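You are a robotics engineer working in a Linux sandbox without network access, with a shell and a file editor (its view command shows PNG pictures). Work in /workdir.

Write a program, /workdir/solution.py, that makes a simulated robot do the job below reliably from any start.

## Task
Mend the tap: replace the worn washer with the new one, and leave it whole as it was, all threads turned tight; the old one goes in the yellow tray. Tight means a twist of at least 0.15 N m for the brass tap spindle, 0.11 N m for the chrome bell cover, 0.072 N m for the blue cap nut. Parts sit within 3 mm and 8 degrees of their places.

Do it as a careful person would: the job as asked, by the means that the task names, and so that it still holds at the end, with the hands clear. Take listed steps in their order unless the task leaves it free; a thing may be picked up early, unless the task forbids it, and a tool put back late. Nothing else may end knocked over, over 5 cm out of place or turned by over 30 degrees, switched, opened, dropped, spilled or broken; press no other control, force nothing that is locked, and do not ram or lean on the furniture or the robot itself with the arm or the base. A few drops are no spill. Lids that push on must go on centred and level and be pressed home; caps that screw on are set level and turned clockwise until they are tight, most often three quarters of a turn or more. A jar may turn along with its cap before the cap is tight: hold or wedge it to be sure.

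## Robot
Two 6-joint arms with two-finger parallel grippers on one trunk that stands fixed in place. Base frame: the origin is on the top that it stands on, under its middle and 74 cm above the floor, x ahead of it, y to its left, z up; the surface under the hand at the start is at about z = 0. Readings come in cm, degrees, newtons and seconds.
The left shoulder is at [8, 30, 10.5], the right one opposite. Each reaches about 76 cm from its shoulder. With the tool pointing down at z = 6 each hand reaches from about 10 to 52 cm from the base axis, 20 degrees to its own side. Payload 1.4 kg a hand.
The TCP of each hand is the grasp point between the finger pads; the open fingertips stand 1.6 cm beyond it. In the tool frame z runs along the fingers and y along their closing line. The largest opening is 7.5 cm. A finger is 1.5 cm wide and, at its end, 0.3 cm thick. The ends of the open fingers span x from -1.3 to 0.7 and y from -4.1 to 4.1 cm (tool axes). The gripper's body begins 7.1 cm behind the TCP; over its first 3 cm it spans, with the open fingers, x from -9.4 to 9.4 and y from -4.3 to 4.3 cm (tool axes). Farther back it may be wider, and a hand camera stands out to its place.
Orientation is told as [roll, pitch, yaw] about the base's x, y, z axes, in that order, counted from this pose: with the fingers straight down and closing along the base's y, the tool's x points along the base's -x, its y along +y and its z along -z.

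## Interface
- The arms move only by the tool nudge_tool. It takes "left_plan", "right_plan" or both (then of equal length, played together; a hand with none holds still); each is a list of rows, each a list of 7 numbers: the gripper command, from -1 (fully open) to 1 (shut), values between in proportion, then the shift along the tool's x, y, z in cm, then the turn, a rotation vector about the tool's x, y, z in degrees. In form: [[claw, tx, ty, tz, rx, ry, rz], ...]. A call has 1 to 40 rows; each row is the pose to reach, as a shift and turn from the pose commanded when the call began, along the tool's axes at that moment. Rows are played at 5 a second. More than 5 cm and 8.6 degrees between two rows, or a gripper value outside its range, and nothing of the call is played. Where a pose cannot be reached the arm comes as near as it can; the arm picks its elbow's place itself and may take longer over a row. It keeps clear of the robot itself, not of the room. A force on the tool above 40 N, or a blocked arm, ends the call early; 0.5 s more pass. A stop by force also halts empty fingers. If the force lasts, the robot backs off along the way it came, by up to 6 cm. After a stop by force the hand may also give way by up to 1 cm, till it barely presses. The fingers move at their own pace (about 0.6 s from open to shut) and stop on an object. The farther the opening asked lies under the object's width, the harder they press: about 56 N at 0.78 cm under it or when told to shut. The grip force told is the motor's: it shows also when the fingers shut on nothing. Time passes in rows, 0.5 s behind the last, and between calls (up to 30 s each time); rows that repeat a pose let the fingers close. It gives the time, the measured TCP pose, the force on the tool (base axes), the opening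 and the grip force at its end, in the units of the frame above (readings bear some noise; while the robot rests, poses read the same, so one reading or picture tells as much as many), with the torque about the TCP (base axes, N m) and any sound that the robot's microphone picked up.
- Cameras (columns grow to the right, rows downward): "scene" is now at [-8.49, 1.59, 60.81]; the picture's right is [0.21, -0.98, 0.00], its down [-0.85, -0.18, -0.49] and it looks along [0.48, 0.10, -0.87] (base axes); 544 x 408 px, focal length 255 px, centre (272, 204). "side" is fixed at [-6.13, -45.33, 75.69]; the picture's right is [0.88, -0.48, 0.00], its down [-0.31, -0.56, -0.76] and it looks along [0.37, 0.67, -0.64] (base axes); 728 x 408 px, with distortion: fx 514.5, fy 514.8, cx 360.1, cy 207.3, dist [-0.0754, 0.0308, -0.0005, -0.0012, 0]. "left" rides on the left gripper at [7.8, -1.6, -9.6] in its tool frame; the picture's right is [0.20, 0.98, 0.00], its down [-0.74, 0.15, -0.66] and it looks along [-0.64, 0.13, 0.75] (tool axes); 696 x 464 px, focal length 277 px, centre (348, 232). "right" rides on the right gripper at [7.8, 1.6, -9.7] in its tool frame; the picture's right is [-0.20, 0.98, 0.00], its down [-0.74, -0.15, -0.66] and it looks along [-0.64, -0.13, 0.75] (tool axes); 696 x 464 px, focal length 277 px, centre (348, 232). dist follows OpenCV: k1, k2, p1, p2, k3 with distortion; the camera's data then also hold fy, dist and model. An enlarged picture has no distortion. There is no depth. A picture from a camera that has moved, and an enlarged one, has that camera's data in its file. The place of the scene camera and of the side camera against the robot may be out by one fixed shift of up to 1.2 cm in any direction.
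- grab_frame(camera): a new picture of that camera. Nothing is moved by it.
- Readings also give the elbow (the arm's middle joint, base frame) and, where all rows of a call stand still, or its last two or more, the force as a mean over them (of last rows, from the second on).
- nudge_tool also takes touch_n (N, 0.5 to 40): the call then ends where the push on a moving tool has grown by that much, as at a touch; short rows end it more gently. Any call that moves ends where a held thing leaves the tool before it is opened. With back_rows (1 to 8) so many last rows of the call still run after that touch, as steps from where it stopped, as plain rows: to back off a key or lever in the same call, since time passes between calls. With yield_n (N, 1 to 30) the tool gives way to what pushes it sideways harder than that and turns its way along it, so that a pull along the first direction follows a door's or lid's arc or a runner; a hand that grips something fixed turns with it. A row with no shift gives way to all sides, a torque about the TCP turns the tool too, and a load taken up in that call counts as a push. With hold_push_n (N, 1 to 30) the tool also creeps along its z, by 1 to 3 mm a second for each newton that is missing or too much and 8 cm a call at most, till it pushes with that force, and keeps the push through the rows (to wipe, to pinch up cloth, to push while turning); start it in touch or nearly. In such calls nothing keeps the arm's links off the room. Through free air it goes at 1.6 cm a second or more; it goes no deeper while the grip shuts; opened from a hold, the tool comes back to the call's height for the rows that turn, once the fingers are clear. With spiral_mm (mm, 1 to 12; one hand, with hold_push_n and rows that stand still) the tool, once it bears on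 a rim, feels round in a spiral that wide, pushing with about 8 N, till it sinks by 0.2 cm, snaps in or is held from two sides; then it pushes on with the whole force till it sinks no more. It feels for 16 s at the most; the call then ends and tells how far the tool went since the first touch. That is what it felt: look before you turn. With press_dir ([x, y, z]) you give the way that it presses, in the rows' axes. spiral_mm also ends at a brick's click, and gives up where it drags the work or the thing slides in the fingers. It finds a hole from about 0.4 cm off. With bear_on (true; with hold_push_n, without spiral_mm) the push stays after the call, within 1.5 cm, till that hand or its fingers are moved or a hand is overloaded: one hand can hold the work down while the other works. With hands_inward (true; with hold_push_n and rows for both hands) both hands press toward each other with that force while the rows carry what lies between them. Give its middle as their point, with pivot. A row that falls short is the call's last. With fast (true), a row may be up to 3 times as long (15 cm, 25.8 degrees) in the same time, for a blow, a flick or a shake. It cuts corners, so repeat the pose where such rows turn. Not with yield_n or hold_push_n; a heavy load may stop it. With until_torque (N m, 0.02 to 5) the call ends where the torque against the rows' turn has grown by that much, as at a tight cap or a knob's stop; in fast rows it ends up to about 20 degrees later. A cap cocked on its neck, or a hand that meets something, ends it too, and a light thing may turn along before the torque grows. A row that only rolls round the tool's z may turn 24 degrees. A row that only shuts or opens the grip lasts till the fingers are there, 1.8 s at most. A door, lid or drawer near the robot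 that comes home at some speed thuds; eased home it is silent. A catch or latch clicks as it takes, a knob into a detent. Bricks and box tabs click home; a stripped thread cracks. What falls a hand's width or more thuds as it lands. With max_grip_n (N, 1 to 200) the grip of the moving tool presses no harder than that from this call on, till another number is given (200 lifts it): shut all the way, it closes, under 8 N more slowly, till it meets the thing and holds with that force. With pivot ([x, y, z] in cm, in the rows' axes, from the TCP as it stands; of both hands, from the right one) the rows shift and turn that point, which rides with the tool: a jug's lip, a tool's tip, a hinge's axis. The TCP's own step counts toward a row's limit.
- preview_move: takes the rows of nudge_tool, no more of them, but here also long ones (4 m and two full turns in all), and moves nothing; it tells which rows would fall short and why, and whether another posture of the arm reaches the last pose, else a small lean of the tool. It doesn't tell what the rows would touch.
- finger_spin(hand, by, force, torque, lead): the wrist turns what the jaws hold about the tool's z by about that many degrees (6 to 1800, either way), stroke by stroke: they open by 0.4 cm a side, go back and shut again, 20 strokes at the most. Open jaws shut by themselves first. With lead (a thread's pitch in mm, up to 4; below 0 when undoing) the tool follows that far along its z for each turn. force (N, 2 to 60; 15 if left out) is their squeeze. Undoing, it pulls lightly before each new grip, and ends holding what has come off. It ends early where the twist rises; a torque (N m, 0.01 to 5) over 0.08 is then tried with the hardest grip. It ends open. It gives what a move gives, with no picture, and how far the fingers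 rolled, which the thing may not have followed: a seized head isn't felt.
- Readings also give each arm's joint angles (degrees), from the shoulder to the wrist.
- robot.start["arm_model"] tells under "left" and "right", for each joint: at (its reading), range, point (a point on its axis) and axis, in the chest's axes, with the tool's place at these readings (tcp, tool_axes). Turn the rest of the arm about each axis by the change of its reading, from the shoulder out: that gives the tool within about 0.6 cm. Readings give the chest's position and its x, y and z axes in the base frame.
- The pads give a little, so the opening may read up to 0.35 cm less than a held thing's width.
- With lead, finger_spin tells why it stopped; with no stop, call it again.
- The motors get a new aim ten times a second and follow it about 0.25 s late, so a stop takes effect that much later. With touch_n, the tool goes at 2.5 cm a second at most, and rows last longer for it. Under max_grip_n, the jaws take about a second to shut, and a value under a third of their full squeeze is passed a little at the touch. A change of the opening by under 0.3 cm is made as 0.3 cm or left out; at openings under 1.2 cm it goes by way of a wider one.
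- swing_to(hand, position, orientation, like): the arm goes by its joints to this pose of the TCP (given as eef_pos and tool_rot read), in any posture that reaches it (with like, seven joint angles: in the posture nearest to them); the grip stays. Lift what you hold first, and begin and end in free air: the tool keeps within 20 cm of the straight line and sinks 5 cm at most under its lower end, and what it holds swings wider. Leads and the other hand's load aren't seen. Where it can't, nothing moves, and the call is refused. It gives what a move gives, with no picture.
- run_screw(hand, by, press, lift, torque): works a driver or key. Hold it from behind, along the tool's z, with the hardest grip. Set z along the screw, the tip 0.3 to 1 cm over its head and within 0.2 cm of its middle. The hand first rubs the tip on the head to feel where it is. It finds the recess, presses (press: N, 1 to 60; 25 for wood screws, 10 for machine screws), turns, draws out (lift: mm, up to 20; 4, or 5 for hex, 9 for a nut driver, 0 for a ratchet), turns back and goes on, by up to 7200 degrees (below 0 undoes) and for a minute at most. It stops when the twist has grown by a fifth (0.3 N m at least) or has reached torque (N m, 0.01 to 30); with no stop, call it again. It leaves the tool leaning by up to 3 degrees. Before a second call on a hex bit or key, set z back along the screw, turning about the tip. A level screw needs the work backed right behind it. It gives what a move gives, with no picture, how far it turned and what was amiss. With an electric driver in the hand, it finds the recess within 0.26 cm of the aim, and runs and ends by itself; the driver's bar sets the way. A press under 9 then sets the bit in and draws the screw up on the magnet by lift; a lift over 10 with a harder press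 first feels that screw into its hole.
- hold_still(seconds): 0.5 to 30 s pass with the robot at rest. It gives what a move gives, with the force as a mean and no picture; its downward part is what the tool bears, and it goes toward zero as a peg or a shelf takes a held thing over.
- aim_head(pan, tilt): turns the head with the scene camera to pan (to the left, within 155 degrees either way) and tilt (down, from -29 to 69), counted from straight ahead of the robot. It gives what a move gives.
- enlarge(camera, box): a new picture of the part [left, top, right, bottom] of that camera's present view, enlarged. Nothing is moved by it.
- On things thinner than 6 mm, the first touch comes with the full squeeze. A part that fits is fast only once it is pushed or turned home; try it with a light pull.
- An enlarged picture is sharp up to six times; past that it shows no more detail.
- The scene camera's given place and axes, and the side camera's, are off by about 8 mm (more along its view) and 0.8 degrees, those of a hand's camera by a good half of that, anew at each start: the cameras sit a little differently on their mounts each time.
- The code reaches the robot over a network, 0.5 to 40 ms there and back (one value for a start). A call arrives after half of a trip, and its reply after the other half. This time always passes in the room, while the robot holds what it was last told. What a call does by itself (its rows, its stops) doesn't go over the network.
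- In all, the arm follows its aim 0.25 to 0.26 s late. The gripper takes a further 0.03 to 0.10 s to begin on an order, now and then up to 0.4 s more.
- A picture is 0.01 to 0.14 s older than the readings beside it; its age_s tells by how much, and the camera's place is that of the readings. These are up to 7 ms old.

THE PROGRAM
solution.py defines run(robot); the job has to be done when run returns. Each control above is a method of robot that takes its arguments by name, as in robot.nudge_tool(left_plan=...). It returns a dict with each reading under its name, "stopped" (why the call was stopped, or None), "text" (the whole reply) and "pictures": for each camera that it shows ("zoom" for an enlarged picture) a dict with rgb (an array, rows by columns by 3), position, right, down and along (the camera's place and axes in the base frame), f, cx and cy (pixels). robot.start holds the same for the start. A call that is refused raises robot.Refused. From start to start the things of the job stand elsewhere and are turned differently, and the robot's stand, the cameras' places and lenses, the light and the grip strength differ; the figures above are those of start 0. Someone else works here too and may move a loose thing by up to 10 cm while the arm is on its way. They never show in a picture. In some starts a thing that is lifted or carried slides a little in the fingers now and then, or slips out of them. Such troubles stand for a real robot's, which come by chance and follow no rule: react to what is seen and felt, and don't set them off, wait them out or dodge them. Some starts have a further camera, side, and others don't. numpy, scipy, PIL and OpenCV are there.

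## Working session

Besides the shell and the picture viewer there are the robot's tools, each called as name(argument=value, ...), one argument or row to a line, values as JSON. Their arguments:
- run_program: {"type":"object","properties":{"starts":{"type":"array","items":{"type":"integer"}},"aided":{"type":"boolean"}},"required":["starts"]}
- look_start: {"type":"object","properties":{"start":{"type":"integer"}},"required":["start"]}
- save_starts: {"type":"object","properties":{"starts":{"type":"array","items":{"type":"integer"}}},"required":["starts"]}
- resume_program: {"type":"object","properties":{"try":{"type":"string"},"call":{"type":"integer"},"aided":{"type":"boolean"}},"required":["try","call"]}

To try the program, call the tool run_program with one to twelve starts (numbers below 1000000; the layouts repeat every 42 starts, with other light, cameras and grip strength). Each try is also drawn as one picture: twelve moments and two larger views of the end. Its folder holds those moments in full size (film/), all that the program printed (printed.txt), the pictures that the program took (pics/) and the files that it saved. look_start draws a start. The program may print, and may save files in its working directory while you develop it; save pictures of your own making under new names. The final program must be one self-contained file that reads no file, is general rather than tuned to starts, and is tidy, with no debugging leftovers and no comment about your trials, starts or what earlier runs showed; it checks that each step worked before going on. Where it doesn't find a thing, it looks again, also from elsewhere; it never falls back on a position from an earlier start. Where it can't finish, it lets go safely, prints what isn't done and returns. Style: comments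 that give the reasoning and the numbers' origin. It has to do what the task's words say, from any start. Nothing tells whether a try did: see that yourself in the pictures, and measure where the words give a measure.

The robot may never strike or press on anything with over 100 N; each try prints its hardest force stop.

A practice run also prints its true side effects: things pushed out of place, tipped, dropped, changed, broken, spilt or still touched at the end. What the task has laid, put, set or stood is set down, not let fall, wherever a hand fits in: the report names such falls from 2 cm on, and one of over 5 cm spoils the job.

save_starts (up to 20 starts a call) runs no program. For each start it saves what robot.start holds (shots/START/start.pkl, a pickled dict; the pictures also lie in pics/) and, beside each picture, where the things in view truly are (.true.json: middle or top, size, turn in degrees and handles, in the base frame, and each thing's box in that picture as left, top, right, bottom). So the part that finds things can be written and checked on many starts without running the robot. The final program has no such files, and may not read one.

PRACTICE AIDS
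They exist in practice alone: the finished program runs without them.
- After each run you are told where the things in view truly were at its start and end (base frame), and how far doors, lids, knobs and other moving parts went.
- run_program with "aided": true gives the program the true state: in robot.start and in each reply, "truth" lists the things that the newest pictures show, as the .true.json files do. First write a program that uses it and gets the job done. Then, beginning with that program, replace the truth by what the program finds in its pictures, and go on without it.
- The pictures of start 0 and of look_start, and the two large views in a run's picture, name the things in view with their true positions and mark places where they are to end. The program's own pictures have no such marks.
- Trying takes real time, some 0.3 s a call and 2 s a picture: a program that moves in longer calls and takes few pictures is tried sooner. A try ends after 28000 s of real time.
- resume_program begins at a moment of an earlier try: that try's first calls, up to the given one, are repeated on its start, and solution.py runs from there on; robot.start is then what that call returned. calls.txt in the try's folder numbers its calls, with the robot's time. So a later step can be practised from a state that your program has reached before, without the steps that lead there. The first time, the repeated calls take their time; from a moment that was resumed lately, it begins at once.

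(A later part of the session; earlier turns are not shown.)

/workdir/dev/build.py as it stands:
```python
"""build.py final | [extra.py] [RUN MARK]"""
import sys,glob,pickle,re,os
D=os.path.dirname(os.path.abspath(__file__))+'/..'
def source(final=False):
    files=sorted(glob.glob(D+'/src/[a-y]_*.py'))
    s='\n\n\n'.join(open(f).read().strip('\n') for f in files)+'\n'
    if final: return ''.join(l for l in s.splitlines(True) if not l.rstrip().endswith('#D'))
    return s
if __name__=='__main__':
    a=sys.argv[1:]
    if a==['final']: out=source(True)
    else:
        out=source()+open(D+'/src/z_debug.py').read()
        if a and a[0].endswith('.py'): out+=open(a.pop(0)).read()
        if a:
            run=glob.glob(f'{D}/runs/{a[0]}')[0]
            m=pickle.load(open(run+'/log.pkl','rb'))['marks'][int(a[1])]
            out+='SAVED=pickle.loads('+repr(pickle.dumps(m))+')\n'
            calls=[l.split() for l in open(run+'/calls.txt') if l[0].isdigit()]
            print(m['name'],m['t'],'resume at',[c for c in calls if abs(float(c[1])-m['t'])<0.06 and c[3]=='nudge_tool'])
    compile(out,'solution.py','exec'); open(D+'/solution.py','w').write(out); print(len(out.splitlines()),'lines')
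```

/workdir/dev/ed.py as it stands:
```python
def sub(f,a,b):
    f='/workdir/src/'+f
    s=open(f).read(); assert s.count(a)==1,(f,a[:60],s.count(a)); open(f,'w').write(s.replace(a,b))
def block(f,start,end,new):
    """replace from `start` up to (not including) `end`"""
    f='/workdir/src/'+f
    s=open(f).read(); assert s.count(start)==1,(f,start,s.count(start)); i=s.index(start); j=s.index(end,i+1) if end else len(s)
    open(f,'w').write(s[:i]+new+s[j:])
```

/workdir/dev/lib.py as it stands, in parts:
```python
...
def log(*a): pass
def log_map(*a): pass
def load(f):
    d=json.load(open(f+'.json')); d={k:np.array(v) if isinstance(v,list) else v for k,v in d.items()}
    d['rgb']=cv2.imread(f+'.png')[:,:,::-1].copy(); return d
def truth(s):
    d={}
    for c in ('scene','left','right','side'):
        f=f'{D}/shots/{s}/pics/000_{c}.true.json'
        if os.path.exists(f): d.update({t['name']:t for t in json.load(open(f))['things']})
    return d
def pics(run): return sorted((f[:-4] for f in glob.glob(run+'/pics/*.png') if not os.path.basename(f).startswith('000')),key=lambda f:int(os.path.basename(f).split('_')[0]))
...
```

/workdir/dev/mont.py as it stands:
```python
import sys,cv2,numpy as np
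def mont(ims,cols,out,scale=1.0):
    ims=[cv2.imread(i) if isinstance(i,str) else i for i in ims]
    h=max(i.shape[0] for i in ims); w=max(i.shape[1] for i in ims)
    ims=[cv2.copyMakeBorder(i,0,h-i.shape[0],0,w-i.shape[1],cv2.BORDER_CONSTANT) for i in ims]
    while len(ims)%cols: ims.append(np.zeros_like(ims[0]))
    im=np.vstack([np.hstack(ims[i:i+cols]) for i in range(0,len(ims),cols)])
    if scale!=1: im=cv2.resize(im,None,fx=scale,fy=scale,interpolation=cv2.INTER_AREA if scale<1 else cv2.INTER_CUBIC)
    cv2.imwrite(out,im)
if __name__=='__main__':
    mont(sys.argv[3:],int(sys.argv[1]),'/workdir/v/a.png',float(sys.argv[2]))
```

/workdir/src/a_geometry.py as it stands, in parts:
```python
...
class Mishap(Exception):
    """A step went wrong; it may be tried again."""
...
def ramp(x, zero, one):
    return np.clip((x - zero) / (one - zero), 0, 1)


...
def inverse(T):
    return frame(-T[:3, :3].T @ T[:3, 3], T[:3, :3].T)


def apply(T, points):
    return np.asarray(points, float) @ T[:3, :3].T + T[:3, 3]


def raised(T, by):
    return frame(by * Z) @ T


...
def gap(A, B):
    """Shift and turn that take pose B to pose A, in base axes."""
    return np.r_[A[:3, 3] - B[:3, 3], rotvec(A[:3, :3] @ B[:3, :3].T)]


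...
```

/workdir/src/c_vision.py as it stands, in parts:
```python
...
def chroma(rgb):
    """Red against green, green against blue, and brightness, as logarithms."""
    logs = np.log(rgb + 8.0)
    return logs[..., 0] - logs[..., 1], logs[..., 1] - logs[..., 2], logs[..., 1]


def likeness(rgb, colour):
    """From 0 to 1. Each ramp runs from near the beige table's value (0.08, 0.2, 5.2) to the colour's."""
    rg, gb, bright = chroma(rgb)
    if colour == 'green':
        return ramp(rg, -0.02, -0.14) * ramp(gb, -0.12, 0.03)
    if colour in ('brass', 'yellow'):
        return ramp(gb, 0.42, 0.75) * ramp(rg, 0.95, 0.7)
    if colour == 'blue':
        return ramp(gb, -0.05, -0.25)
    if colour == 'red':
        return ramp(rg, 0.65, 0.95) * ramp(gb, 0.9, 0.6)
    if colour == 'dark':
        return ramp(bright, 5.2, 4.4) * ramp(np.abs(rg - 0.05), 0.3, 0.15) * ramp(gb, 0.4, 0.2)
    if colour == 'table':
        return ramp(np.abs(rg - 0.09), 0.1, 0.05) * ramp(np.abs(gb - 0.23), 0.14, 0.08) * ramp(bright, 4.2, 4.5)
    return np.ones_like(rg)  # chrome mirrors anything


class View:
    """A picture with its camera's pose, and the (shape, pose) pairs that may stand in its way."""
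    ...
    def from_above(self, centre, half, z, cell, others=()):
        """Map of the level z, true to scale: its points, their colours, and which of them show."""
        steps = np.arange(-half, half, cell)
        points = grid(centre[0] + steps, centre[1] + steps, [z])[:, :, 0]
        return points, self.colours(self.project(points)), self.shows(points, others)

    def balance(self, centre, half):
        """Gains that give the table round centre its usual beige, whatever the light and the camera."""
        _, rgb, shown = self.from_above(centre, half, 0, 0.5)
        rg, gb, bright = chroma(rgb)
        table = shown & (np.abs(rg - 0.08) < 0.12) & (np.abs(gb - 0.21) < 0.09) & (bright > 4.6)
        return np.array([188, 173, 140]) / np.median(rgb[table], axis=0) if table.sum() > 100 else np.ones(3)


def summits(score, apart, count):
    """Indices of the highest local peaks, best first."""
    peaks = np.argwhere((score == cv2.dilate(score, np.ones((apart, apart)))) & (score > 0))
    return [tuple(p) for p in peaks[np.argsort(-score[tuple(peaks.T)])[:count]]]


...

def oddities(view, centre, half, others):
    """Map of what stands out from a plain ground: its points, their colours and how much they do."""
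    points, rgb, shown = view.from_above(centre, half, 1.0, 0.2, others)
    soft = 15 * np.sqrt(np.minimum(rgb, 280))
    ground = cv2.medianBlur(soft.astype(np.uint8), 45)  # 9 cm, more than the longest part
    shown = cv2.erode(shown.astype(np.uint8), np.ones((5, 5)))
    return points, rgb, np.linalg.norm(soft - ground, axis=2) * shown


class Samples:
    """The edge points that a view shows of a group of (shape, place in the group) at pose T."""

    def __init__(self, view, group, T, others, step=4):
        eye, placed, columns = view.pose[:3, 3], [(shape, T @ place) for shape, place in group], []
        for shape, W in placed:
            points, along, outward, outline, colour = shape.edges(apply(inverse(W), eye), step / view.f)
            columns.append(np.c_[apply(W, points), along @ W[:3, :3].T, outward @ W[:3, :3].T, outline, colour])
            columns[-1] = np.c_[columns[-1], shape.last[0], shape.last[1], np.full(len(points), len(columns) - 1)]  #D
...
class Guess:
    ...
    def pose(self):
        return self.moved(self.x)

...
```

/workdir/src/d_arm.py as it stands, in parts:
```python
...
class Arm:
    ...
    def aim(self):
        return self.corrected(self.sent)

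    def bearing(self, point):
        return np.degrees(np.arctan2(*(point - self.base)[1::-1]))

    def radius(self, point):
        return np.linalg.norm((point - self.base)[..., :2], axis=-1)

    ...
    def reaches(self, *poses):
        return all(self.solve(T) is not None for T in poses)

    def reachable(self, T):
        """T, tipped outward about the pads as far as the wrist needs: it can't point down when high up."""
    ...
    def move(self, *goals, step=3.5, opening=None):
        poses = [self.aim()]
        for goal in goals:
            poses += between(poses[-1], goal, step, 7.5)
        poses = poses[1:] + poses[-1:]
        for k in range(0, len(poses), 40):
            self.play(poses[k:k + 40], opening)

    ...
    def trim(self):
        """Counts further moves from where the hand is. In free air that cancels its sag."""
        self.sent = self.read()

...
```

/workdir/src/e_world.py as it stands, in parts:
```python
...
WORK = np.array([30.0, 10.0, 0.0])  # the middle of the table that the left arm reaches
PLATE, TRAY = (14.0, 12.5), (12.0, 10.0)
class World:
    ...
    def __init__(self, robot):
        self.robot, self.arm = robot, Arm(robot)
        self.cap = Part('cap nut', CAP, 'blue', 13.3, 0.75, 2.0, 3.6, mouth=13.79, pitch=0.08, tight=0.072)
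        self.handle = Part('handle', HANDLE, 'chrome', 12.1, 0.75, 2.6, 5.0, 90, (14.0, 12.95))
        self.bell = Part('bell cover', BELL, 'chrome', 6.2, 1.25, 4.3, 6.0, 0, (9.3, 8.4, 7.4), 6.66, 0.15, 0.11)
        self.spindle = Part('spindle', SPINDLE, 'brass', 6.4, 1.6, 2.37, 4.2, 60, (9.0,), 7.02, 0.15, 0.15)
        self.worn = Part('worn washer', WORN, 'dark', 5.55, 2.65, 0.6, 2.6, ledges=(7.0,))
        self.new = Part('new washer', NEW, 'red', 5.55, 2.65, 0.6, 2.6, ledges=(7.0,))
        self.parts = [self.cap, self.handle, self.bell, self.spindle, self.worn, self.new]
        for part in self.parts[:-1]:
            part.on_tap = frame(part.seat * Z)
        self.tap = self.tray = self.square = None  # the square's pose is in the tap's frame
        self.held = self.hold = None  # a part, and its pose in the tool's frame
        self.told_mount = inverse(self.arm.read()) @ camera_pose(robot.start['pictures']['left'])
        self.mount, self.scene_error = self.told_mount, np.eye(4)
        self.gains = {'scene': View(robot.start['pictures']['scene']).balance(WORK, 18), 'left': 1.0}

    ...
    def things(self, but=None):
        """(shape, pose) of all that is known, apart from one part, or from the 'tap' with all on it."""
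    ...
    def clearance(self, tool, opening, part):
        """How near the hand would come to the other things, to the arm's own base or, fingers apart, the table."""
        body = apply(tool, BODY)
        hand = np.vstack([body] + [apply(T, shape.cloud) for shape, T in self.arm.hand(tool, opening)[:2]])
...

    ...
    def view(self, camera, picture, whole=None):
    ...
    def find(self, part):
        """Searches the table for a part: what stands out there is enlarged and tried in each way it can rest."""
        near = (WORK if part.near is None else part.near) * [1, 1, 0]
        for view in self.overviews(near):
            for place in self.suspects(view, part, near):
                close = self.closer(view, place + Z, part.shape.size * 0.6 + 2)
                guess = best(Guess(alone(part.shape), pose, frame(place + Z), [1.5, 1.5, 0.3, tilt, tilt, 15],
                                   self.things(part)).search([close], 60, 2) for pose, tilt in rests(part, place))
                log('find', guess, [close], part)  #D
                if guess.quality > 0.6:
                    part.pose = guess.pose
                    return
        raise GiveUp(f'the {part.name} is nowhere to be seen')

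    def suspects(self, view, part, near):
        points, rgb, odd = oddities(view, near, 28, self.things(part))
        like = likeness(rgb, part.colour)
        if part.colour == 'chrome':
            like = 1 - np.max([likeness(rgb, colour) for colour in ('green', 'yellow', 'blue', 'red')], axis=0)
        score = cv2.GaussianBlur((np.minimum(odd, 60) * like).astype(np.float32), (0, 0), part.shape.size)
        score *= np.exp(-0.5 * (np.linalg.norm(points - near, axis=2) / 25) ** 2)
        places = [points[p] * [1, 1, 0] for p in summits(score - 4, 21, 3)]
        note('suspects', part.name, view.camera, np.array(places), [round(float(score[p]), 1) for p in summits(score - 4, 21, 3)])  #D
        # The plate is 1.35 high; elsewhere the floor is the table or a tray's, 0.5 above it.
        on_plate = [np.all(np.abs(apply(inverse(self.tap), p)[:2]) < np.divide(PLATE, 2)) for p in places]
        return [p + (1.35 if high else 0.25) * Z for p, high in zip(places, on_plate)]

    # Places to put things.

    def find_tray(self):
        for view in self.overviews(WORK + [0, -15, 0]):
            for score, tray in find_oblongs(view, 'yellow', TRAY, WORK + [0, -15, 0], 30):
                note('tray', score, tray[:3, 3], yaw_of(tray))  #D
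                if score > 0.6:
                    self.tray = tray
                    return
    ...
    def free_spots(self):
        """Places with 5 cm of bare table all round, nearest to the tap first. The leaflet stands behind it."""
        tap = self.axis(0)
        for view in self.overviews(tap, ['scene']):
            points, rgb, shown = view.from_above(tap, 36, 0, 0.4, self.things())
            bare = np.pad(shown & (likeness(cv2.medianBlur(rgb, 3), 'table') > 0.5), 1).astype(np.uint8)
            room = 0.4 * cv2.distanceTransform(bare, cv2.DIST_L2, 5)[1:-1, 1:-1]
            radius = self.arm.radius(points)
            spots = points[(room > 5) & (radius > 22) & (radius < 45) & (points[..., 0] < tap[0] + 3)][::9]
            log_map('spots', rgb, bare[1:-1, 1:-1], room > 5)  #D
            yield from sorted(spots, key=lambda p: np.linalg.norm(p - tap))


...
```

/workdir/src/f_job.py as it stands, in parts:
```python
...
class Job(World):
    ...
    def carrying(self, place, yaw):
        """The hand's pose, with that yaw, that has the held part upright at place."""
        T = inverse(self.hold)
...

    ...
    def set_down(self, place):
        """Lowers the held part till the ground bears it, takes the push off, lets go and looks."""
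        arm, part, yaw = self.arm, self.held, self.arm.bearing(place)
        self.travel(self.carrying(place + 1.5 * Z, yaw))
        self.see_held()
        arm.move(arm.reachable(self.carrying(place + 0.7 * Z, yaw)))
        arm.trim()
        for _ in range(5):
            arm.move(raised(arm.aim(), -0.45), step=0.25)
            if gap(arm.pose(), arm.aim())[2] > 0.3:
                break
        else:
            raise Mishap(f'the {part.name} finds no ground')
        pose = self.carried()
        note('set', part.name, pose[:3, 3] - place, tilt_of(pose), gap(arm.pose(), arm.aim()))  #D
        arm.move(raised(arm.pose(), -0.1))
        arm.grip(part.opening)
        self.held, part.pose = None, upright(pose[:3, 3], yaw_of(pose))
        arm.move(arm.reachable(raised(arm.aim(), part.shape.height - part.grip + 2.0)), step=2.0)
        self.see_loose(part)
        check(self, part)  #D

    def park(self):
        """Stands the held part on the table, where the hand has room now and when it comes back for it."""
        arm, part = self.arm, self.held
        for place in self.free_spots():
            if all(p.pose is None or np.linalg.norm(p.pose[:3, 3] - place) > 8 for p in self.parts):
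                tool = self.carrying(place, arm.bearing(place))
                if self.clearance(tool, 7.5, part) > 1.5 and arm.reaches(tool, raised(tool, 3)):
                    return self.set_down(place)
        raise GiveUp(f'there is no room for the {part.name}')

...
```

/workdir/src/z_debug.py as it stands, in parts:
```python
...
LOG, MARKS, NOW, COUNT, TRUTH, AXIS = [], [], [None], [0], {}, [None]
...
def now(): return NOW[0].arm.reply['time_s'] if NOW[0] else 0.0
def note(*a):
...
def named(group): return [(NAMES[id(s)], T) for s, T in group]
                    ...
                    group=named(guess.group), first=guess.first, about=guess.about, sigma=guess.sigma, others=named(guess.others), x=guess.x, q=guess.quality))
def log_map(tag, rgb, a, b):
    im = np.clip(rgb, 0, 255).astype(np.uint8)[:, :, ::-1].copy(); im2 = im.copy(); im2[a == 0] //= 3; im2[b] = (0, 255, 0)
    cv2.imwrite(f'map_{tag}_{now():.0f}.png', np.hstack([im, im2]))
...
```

View /workdir/v/a.png

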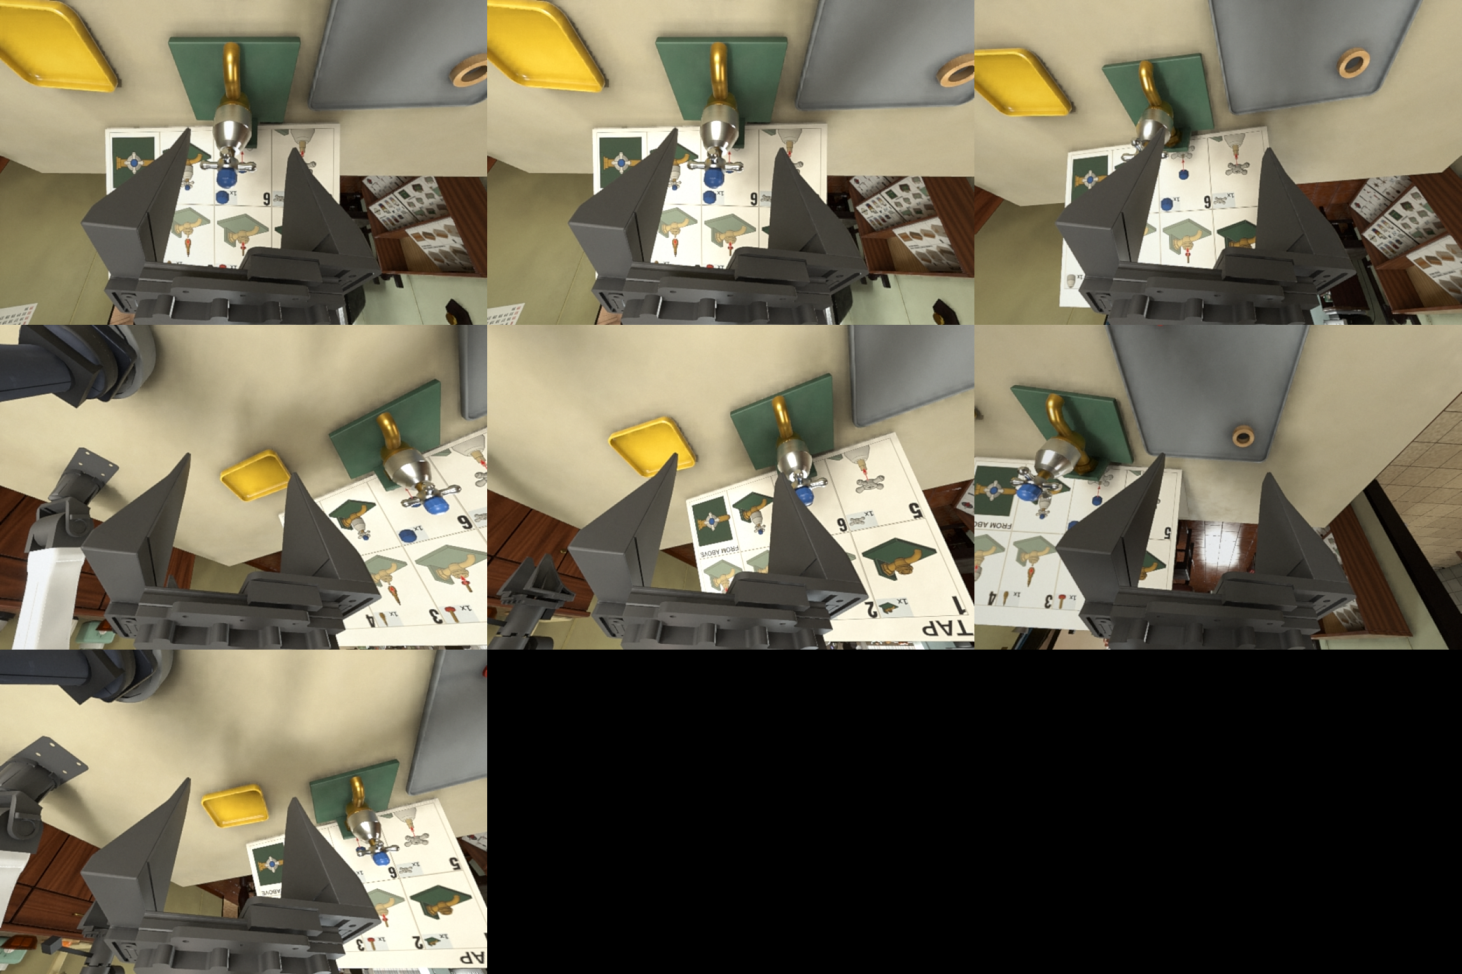

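```bash
cd /workdir; cat > /tmp/t1.py <<'EOF'
import sys; sys.path.insert(0,'/workdir/dev')
from lib import *
P=pics(D+'/runs/025_start29')
ims=[cv2.imread(D+'/runs/025_start29/pics/000_scene.png')]+[cv2.imread(f+'.png') for f in P[-30:] if f.endswith('scene')]
mont(ims,3,D+'/v/a.png',0.9)
for s in range(42):
    t=truth(s); w=t.get('new washer'); h=t['tap in its holder']; y=t.get('yellow tray')
    print(s, 'tap',h['centre'][:2],h['yaw'],'new',w and w['centre'][:2], 'yellow', y and y['centre'][:2])
EOF
python3 /tmp/t1.py
```

```text
0 tap [33.4, 23.3] -120.0 new [26.0, 40.5] yellow [30.4, -5.0]
1 tap [29.8, 9.6] -108.0 new [25.3, 42.7] yellow [36.8, -9.7]
2 tap [31.1, 11.5] -95.0 new [31.2, 37.5] yellow [39.3, -14.3]
3 tap [24.5, 9.0] -104.0 new [25.8, 30.6] yellow [31.7, -14.4]
4 tap [36.2, 3.8] -130.0 new [26.4, 30.1] yellow [30.8, -16.0]
5 tap [26.8, 2.2] -104.0 new [30.9, 28.3] yellow [44.2, -18.4]
6 tap [29.1, 15.6] -96.0 new [22.1, 43.1] yellow [34.0, -2.9]
7 tap [28.7, 16.3] -95.0 new [30.8, 35.8] yellow [36.5, -9.2]
8 tap [25.7, -3.1] -128.0 new [30.9, 26.6] yellow [40.1, -22.7]
9 tap [18.6, 5.2] -77.0 new [26.8, 31.7] yellow [33.1, -15.8]
10 tap [15.8, 4.6] -148.0 new [26.6, 32.2] yellow [39.5, -17.2]
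11 tap [40.9, 16.9] -47.0 new [31.2, 44.6] yellow [42.8, -3.8]
12 tap [21.2, 10.9] -106.0 new [26.9, 33.3] yellow [31.9, -7.0]
13 tap [38.8, 8.1] -155.0 new [44.3, 30.1] yellow [23.8, -8.8]
14 tap [34.7, 6.9] -158.0 new [31.6, 29.6] yellow [35.0, -10.5]
15 tap [21.3, 8.2] -112.0 new [25.2, 29.7] yellow [40.7, -18.1]
16 tap [38.8, 10.4] -49.0 new [30.1, 29.2] yellow [35.3, -7.0]
17 tap [24.4, 18.2] -81.0 new [25.4, 40.3] yellow [31.7, -4.8]
18 tap [31.0, 14.9] -94.0 new [20.2, 40.1] yellow [25.6, -0.6]
19 tap [30.9, 8.5] -65.0 new [30.9, 32.8] yellow [40.1, -9.7]
20 tap [30.7, 10.1] -90.0 new [31.4, 37.4] yellow [41.2, -11.0]
21 tap [27.3, 10.8] -103.0 new [25.7, 40.8] yellow [35.8, -6.3]
22 tap [26.3, 7.7] -72.0 new [30.4, 33.0] yellow [36.5, -15.5]
23 tap [38.2, 11.8] -104.0 new [30.3, 31.5] yellow [39.2, -15.7]
24 tap [27.9, 9.9] -102.0 new [26.1, 28.3] yellow [37.2, -13.8]
25 tap [32.2, 15.4] -63.0 new [30.0, 39.3] yellow [36.0, -4.9]
26 tap [35.9, 3.2] -145.0 new [30.7, 28.4] yellow [36.3, -21.4]
27 tap [33.3, -2.2] -129.0 new [25.1, 23.6] yellow [35.0, -22.0]
28 tap [41.2, 8.8] -95.0 new [32.0, 32.4] yellow [38.3, -7.8]
29 tap [35.1, 19.9] -94.0 new [20.0, 35.5] yellow [28.8, -1.6]
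30 tap [39.9, 17.5] -81.0 new [30.6, 36.1] yellow [30.3, -1.2]
31 tap [38.3, 19.1] -125.0 new [30.7, 39.2] yellow [35.2, -10.7]
32 tap [36.4, 9.0] -52.0 new [26.7, 29.3] yellow [31.8, -18.2]
33 tap [24.4, 16.8] -45.0 new [31.1, 37.8] yellow [40.9, -8.7]
34 tap [24.4, 7.1] -17.0 new [21.7, 38.5] yellow [32.4, -15.6]
35 tap [38.4, 12.0] -64.0 new [30.8, 31.3] yellow [40.0, -11.5]
36 tap [40.1, 19.6] -81.0 new [31.9, 42.8] yellow [35.5, -2.4]
37 tap [40.3, 11.3] -31.0 new [31.3, 37.6] yellow [38.5, -8.7]
38 tap [33.8, 7.6] -66.0 new [25.7, 32.0] yellow [38.9, -17.8]
39 tap [32.8, 7.2] -114.0 new [45.3, 29.9] yellow [19.3, -6.1]
40 tap [23.8, 7.4] -48.0 new [25.0, 37.6] yellow [37.8, -10.5]
41 tap [33.8, 16.5] -42.0 new [31.5, 40.6] yellow [35.4, -11.3]
```

View /workdir/v/a.png

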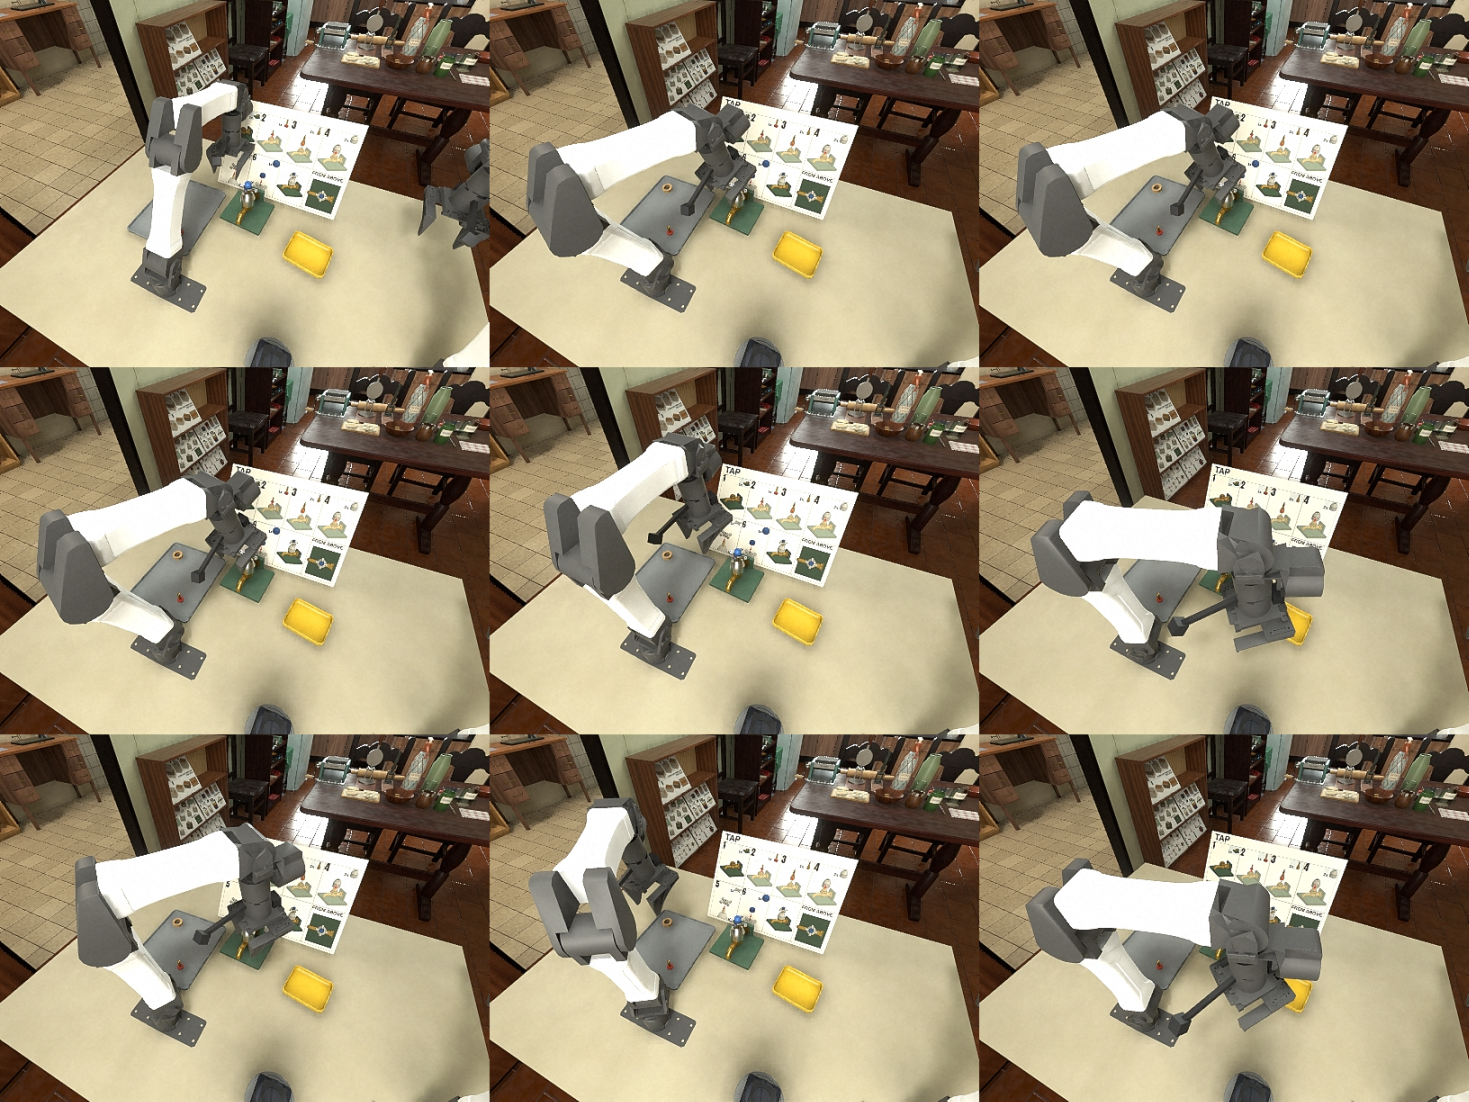

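```bash
cd /workdir; cat > /tmp/t2.py <<'EOF'
import sys; sys.path.insert(0,'/workdir/dev')
from lib import *
ims=[]
for s in (0,3,9,11,13,18,29,34):
    v0=View(load(f'{D}/shots/{s}/pics/000_scene')); g=v0.balance(WORK,18); v=View(v0.picture,g)
    points,rgb,shown=v.from_above(np.array([30,15,0]),40,1.0,0.2)
    soft=15*np.sqrt(np.minimum(rgb,280)); ground=(cv2.medianBlur(soft.astype(np.uint8),45)/15.)**2
    rg,gb,br=chroma(ground)
    t=truth(s); h=t['tap in its holder']['centre']; w=t['new washer']['centre']
    def at(p): 
        i=int((p[1]-15+40)/0.2); j=int((p[0]-30+40)/0.2); return np.array([rg[i,j],gb[i,j],br[i,j]])
    print(s,'leaflet',at([h[0]+20,h[1]]),at([h[0]+22,h[1]-8]),'tray',at(w),'table',at([12,0]),at([45,-25+1]),at([30,53]))
    ims.append(np.clip(rgb,0,255).astype(np.uint8)[:,:,::-1].copy())
mont(ims,4,D+'/v/a.png',0.9)
EOF
python3 /tmp/t2.py
```

```text
0 leaflet [0.07 0.12 5.25] [0.11 0.2  4.92] tray [0.06 0.08 5.17] table [0.09 0.19 5.19] [0.08 0.2  5.17] [0.01 0.02 5.58]
3 leaflet [0.08 0.21 5.17] [0.08 0.2  5.19] tray [0.07 0.05 4.79] table [0.08 0.19 5.21] [0.08 0.19 5.21] [-0.02  0.01  5.61]
9 leaflet [0.08 0.22 5.18] [0.08 0.2  5.2 ] tray [0.06 0.04 4.79] table [0.09 0.25 4.99] [0.08 0.2  5.15] [ 0.   -0.02  5.53]
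11 leaflet [0.11 0.27 4.74] [0.03 0.32 4.46] tray [0.01 0.07 5.25] table [0.08 0.19 5.18] [0.09 0.2  5.11] [-0.02  0.01  5.21]
13 leaflet [0.06 0.11 5.47] [0.06 0.11 5.49] tray [0.06 0.06 4.8 ] table [0.08 0.19 5.32] [0.06 0.13 4.99] [0.03 0.   5.58]
18 leaflet [0.05 0.11 5.43] [0.07 0.13 5.01] tray [0.04 0.06 5.37] table [0.09 0.21 5.11] [0.07 0.21 5.16] [0.02 0.03 5.64]
29 leaflet [0.02 0.02 5.41] [0.03 0.   5.41] tray [0.02 0.06 4.64] table [0.08 0.21 5.16] [0.07 0.2  5.14] [0.03 0.   5.41]
34 leaflet [0.08 0.21 5.16] [0.07 0.2  5.02] tray [0.04 0.08 5.29] table [0.08 0.21 5.17] [0.08 0.2  5.17] [-0.01  0.02  5.62]
```

View /workdir/v/a.png

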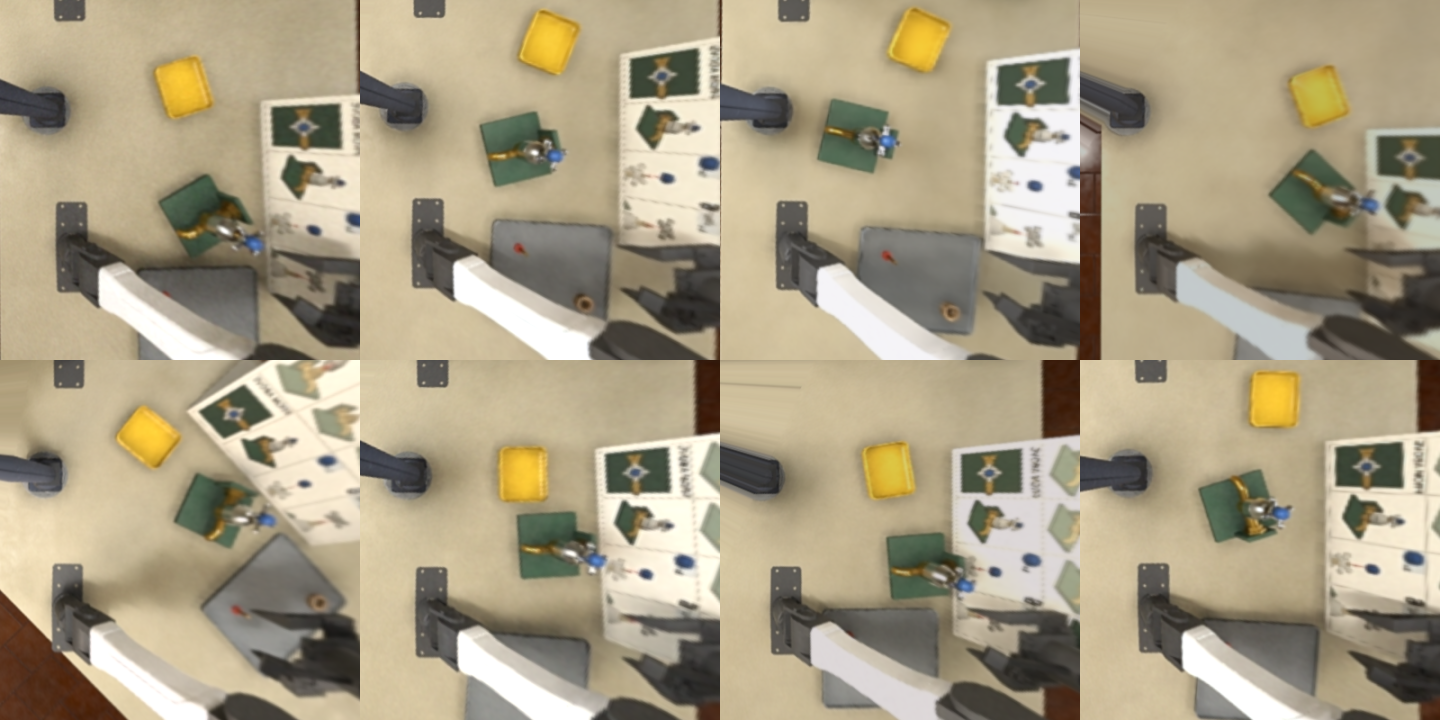

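```bash
cd /workdir; cat > /tmp/e2.py <<'EOF'
import sys; sys.path.insert(0,'/workdir/dev')
from ed import *
V='c_vision.py'; W='e_world.py'; J='f_job.py'
sub(V,"""        return ramp(np.abs(rg - 0.09), 0.1, 0.05) * ramp(np.abs(gb - 0.23), 0.14, 0.08) * ramp(bright, 4.2, 4.5)
""","""        return ramp(np.abs(rg - 0.09), 0.1, 0.05) * ramp(np.abs(gb - 0.23), 0.14, 0.08) * ramp(np.abs(bright - 4.85), 0.6, 0.5)
    if colour == 'grey':
        return ramp(np.abs(rg - 0.05), 0.1, 0.06) * ramp(np.abs(gb - 0.08), 0.16, 0.1) * ramp(np.abs(bright - 4.7), 0.45, 0.3)
""")
block(V,"def oddities(","class Samples",'''def oddities(view, centre, half, others):
    """Map of what stands out from its ground: its points, their colours, the ground's, and by how much."""
    points, rgb, shown = view.from_above(centre, half, 1.0, 0.2, others)
    soft = 15 * np.sqrt(np.minimum(rgb, 280))
    ground = cv2.medianBlur(soft.astype(np.uint8), 45)  # 9 cm, more than the longest part
    shown = cv2.erode(shown.astype(np.uint8), np.ones((5, 5)))
    return points, rgb, (ground / 15.0) ** 2, np.linalg.norm(soft - ground, axis=2) * shown


''')
block(W,"    def suspects(","    # Places to put",'''    def suspects(self, view, part, near):
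        """What stands out in the part's colour, on the table, a tray or the plate: not the leaflet's drawings."""
        points, rgb, ground, odd = oddities(view, near, 30, self.things(part))
        like = likeness(rgb, part.colour)
        if part.colour == 'chrome':
            like = 1 - np.max([likeness(rgb, colour) for colour in ('green', 'yellow', 'blue', 'red')], axis=0)
        on_plate = np.all(np.abs(apply(inverse(self.tap), points)[..., :2]) < np.divide(PLATE, 2), axis=2)
        plain = np.max([on_plate] + [likeness(ground, colour) for colour in ('table', 'grey', 'yellow')], axis=0)
        score = cv2.GaussianBlur((np.minimum(odd, 60) * like).astype(np.float32), (0, 0), part.shape.size)
        score = (score * (plain > 0.3) * (self.arm.radius(points) > 9) - 4) * np.exp(-np.linalg.norm(points - near, axis=2) / 20)
        log_view('suspects', view, part, near, self.things(part), [(points[p][:2], round(float(score[p]), 1)) for p in summits(score, 21, 3)])  #D
        # The plate is 1.35 high; elsewhere the floor is the table or a tray's, 0.5 above it.
        return [points[p] * [1, 1, 0] + (1.35 if on_plate[p] else 0.25) * Z for p in summits(score, 21, 3)]

''')
sub(W,"near = (WORK if part.near is None else part.near) * [1, 1, 0]","near = (self.arm.base + [22, 0, 0] if part.near is None else part.near) * [1, 1, 0]")
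sub(W,"if guess.quality > 0.6:\n                    part.pose","if guess.quality > 0.55:\n                    part.pose")
sub(W,"spots = points[(room > 5) & (radius > 22) & (radius < 45) & (points[..., 0] < tap[0] + 3)][::9]",
 "clear = (room > 5) & (np.linalg.norm(points - tap, axis=2) > 14) & (points[..., 0] < tap[0] + 3)\n            spots = points[clear & (radius > 22) & (radius < 45)][::9]")
sub(J,"""        arm.move(arm.reachable(self.carrying(place + 0.7 * Z, yaw)))
        arm.trim()
""","""        arm.move(arm.reachable(self.carrying(place + 0.8 * Z, yaw)))
        if gap(arm.pose(), arm.aim())[2] > 0.3:
            raise Mishap(f'something is in the way of the {part.name}')
        arm.trim()
""")
sub(J,"""            if all(p.pose is None or np.linalg.norm(p.pose[:3, 3] - place) > 8 for p in self.parts):
                tool = self.carrying(place, arm.bearing(place))
                if self.clearance(tool, 7.5, part) > 1.5 and arm.reaches(tool, raised(tool, 3)):
                    return self.set_down(place)
""","""            if all(np.linalg.norm(used - place) > 8 for used in self.used_spots):
                tool = self.carrying(place, arm.bearing(place))
                if self.clearance(tool, 7.5, part) > 2.0 and arm.reaches(tool, raised(tool, 3)):
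                    self.used_spots.append(place)  # also if it fails: the next try takes another
                    return self.set_down(place)
""")
sub(W,"        self.held = self.hold = None  # a part, and its pose in the tool's frame\n","        self.held = self.hold = None  # a part, and its pose in the tool's frame\n        self.used_spots = []\n")
sub('z_debug.py',"def log_map(","""def log_view(tag, v, part, near, others, what):
    note(tag, part.name, v.camera, what)
    LOG.append(dict(tag=tag, part=part.name, t=now(), views=[dict(n=v.picture.get('number'), pose=v.pose, gains=v.gains, screens=named(v.screens))], near=near, others=named(others)))
def log_map(""")
EOF
python3 /tmp/e2.py; sed -i 's/^def log_map(\*a): pass/def log_map(*a): pass\ndef log_view(*a): pass/' dev/lib.py; python3 dev/build.py
```

```text
1511 lines
```

run_program(
  starts=[4,9,13,29],
  aided=true,
)

```text
start 4: the program ran to its end; ended at 1022 s after 762 calls; force stops 0; side effects: none; picture: runs/026_start4/film.png
truly, at the start (base frame, cm): tap in its holder middle [36.2, 3.8, 3.6], turned -130.0 degrees; new washer middle [26.4, 30.1, 2.2], turned -78.0 degrees; chrome cross handle middle [36.3, 3.7, 12.7], turned -130.0 degrees; chrome bell cover middle [36.3, 3.7, 8.6], turned -130.0 degrees; blue cap nut middle [36.3, 3.7, 14.2], turned -130.0 degrees; canilla scrap top [30.8, -16.0, 0.4], turned -54.0 degrees; grey parts tray middle [32.2, 36.5, 0.9], turned -78.0 degrees; yellow tray middle [30.8, -16.0, 0.9], turned -54.0 degrees; tap leaflet middle [58.5, 9.5, 13.3], turned -90.0 degrees
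truly, at the end (base frame, cm): tap in its holder middle [36.2, 3.8, 3.6], turned -130.0 degrees; new washer middle [36.3, 3.7, 7.3], turned -119.0 degrees; chrome cross handle middle [36.3, 3.7, 12.7], turned -116.0 degrees; brass tap spindle middle [36.3, 3.7, 10.2], turned -33.0 degrees; chrome bell cover middle [36.3, 3.7, 8.6], turned -37.0 degrees; blue cap nut middle [36.3, 3.7, 14.2], turned -48.0 degrees; worn washer middle [30.5, -15.0, 2.1], turned -150.0 degrees; canilla scrap top [30.8, -16.0, 0.4], turned -54.0 degrees; grey parts tray middle [32.2, 36.5, 0.9], turned -78.0 degrees; yellow tray middle [30.8, -16.0, 0.9], turned -54.0 degrees; tap leaflet middle [58.5, 9.5, 13.3], turned -90.0 degrees
Trying again: something is in the way of the cap nut.
Trying again: the handle does not go on.
The tap is mended.

start 9: the program ran to its end; ended at 401 s after 268 calls; force stops 0; side effects: canilla spindle is still touched; picture: runs/026_start9/film.png
truly, at the start (base frame, cm): tap in its holder middle [18.6, 5.2, 3.6], turned -77.0 degrees; new washer middle [26.8, 31.7, 2.2], turned -86.0 degrees; chrome cross handle middle [18.8, 5.2, 12.7], turned -77.0 degrees; brass tap spindle middle [18.8, 5.2, 10.2], turned -77.0 degrees; chrome bell cover middle [18.8, 5.2, 8.6], turned -77.0 degrees; blue cap nut middle [18.8, 5.2, 14.2], turned -77.0 degrees; canilla scrap top [33.1, -15.8, 0.4], turned -66.0 degrees; grey parts tray middle [33.5, 37.2, 0.9], turned -86.0 degrees; yellow tray middle [33.1, -15.8, 0.9], turned -66.0 degrees; tap leaflet middle [58.5, 9.5, 13.3], turned -90.0 degrees
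truly, at the end (base frame, cm): tap in its holder middle [18.6, 5.2, 3.6], turned -77.0 degrees; new washer middle [26.8, 31.7, 2.2], turned -86.0 degrees; chrome cross handle middle [20.8, -10.2, 0.6], turned -112.0 degrees; brass tap spindle middle [8.2, 8.4, 20.0], turned -7.0 degrees; chrome bell cover middle [5.4, -11.2, 2.4], turned -53.0 degrees; blue cap nut middle [12.8, -7.5, 0.9], turned -57.0 degrees; worn washer middle [18.8, 5.2, 7.3], turned -77.0 degrees; canilla scrap top [33.1, -15.8, 0.4], turned -66.0 degrees; yellow tray middle [33.1, -15.8, 0.9], turned -66.0 degrees; grey parts tray middle [33.5, 37.2, 0.9], turned -86.0 degrees
Giving up: there is no room for the spindle. Not done: take off the spindle; put the worn washer in the yellow tray; fit the new washer; fit the spindle; fit the bell cover; fit the handle; fit the cap nut; take the hand away.
The hand could not be taken clear: there is no room for the spindle.

start 13: the program ran to its end; ended at 44 s after 48 calls; force stops 0; side effects: none; picture: runs/026_start13/film.png
truly, at the start (base frame, cm): tap in its holder middle [38.8, 8.1, 3.6], turned -155.0 degrees; new washer middle [44.3, 30.1, 2.2], turned -133.0 degrees; chrome cross handle middle [38.9, 7.9, 12.7], turned -155.0 degrees; chrome bell cover middle [38.9, 7.9, 8.6], turned -155.0 degrees; blue cap nut middle [38.9, 7.9, 14.2], turned -155.0 degrees; canilla scrap top [23.8, -8.8, 0.4], turned -141.0 degrees; grey parts tray middle [52.9, 29.0, 0.9], turned -133.0 degrees; tap leaflet middle [54.4, -6.4, 13.3], turned -133.0 degrees; yellow tray middle [23.8, -8.8, 0.9], turned -141.0 degrees
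truly, at the end (base frame, cm): tap in its holder middle [38.8, 8.1, 3.6], turned -155.0 degrees; new washer middle [44.3, 30.1, 2.2], turned -133.0 degrees; chrome cross handle middle [38.9, 7.9, 12.7], turned -155.0 degrees; brass tap spindle middle [38.9, 7.9, 10.2], turned -155.0 degrees; chrome bell cover middle [38.9, 7.9, 8.6], turned -155.0 degrees; blue cap nut middle [38.9, 7.9, 14.2], turned -155.0 degrees; canilla scrap top [23.8, -8.8, 0.4], turned -141.0 degrees; grey parts tray middle [52.9, 29.0, 0.9], turned -133.0 degrees; yellow tray middle [23.8, -8.8, 0.9], turned -141.0 degrees; tap leaflet middle [54.4, -6.4, 13.3], turned -133.0 degrees
Giving up: the tap is nowhere to be seen. Not done: look the things over; take off the cap nut; take off the handle; take off the bell cover; take off the spindle; put the worn washer in the yellow tray; fit the new washer; fit the spindle; fit the bell cover; fit the handle; fit the cap nut; take the hand away.

start 29: the program ran to its end; ended at 208 s after 147 calls; force stops 0; side effects: none; picture: runs/026_start29/film.png
truly, at the start (base frame, cm): tap in its holder middle [35.1, 19.9, 3.6], turned -94.0 degrees; new washer middle [20.0, 35.5, 2.2], turned -90.0 degrees; chrome cross handle middle [35.2, 19.9, 12.7], turned -94.0 degrees; brass tap spindle middle [35.2, 19.9, 10.2], turned -94.0 degrees; chrome bell cover middle [35.2, 19.9, 8.6], turned -94.0 degrees; blue cap nut middle [35.2, 19.9, 14.2], turned -94.0 degrees; canilla scrap top [28.8, -1.6, 0.4], turned -99.0 degrees; grey parts tray middle [27.0, 40.5, 0.9], turned -90.0 degrees; tap leaflet middle [53.5, 14.5, 13.3], turned -90.0 degrees; yellow tray middle [28.8, -1.6, 0.9], turned -99.0 degrees
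truly, at the end (base frame, cm): tap in its holder middle [35.1, 19.9, 3.6], turned -94.0 degrees; new washer middle [20.0, 35.5, 2.2], turned -90.0 degrees; chrome cross handle middle [20.4, 5.8, 0.6], turned -108.0 degrees; brass tap spindle middle [35.2, 19.9, 10.2], turned -94.0 degrees; chrome bell cover middle [35.2, 19.9, 8.6], turned -94.0 degrees; blue cap nut middle [22.0, 13.6, 0.9], turned -73.0 degrees; canilla scrap top [28.8, -1.6, 0.4], turned -99.0 degrees; grey parts tray middle [27.0, 40.5, 0.9], turned -90.0 degrees; tap leaflet middle [53.5, 14.5, 13.3], turned -90.0 degrees; yellow tray middle [28.8, -1.6, 0.9], turned -99.0 degrees
Giving up: there is no room for the handle. Not done: take off the handle; take off the bell cover; take off the spindle; put the worn washer in the yellow tray; fit the new washer; fit the spindle; fit the bell cover; fit the handle; fit the cap nut; take the hand away.
```

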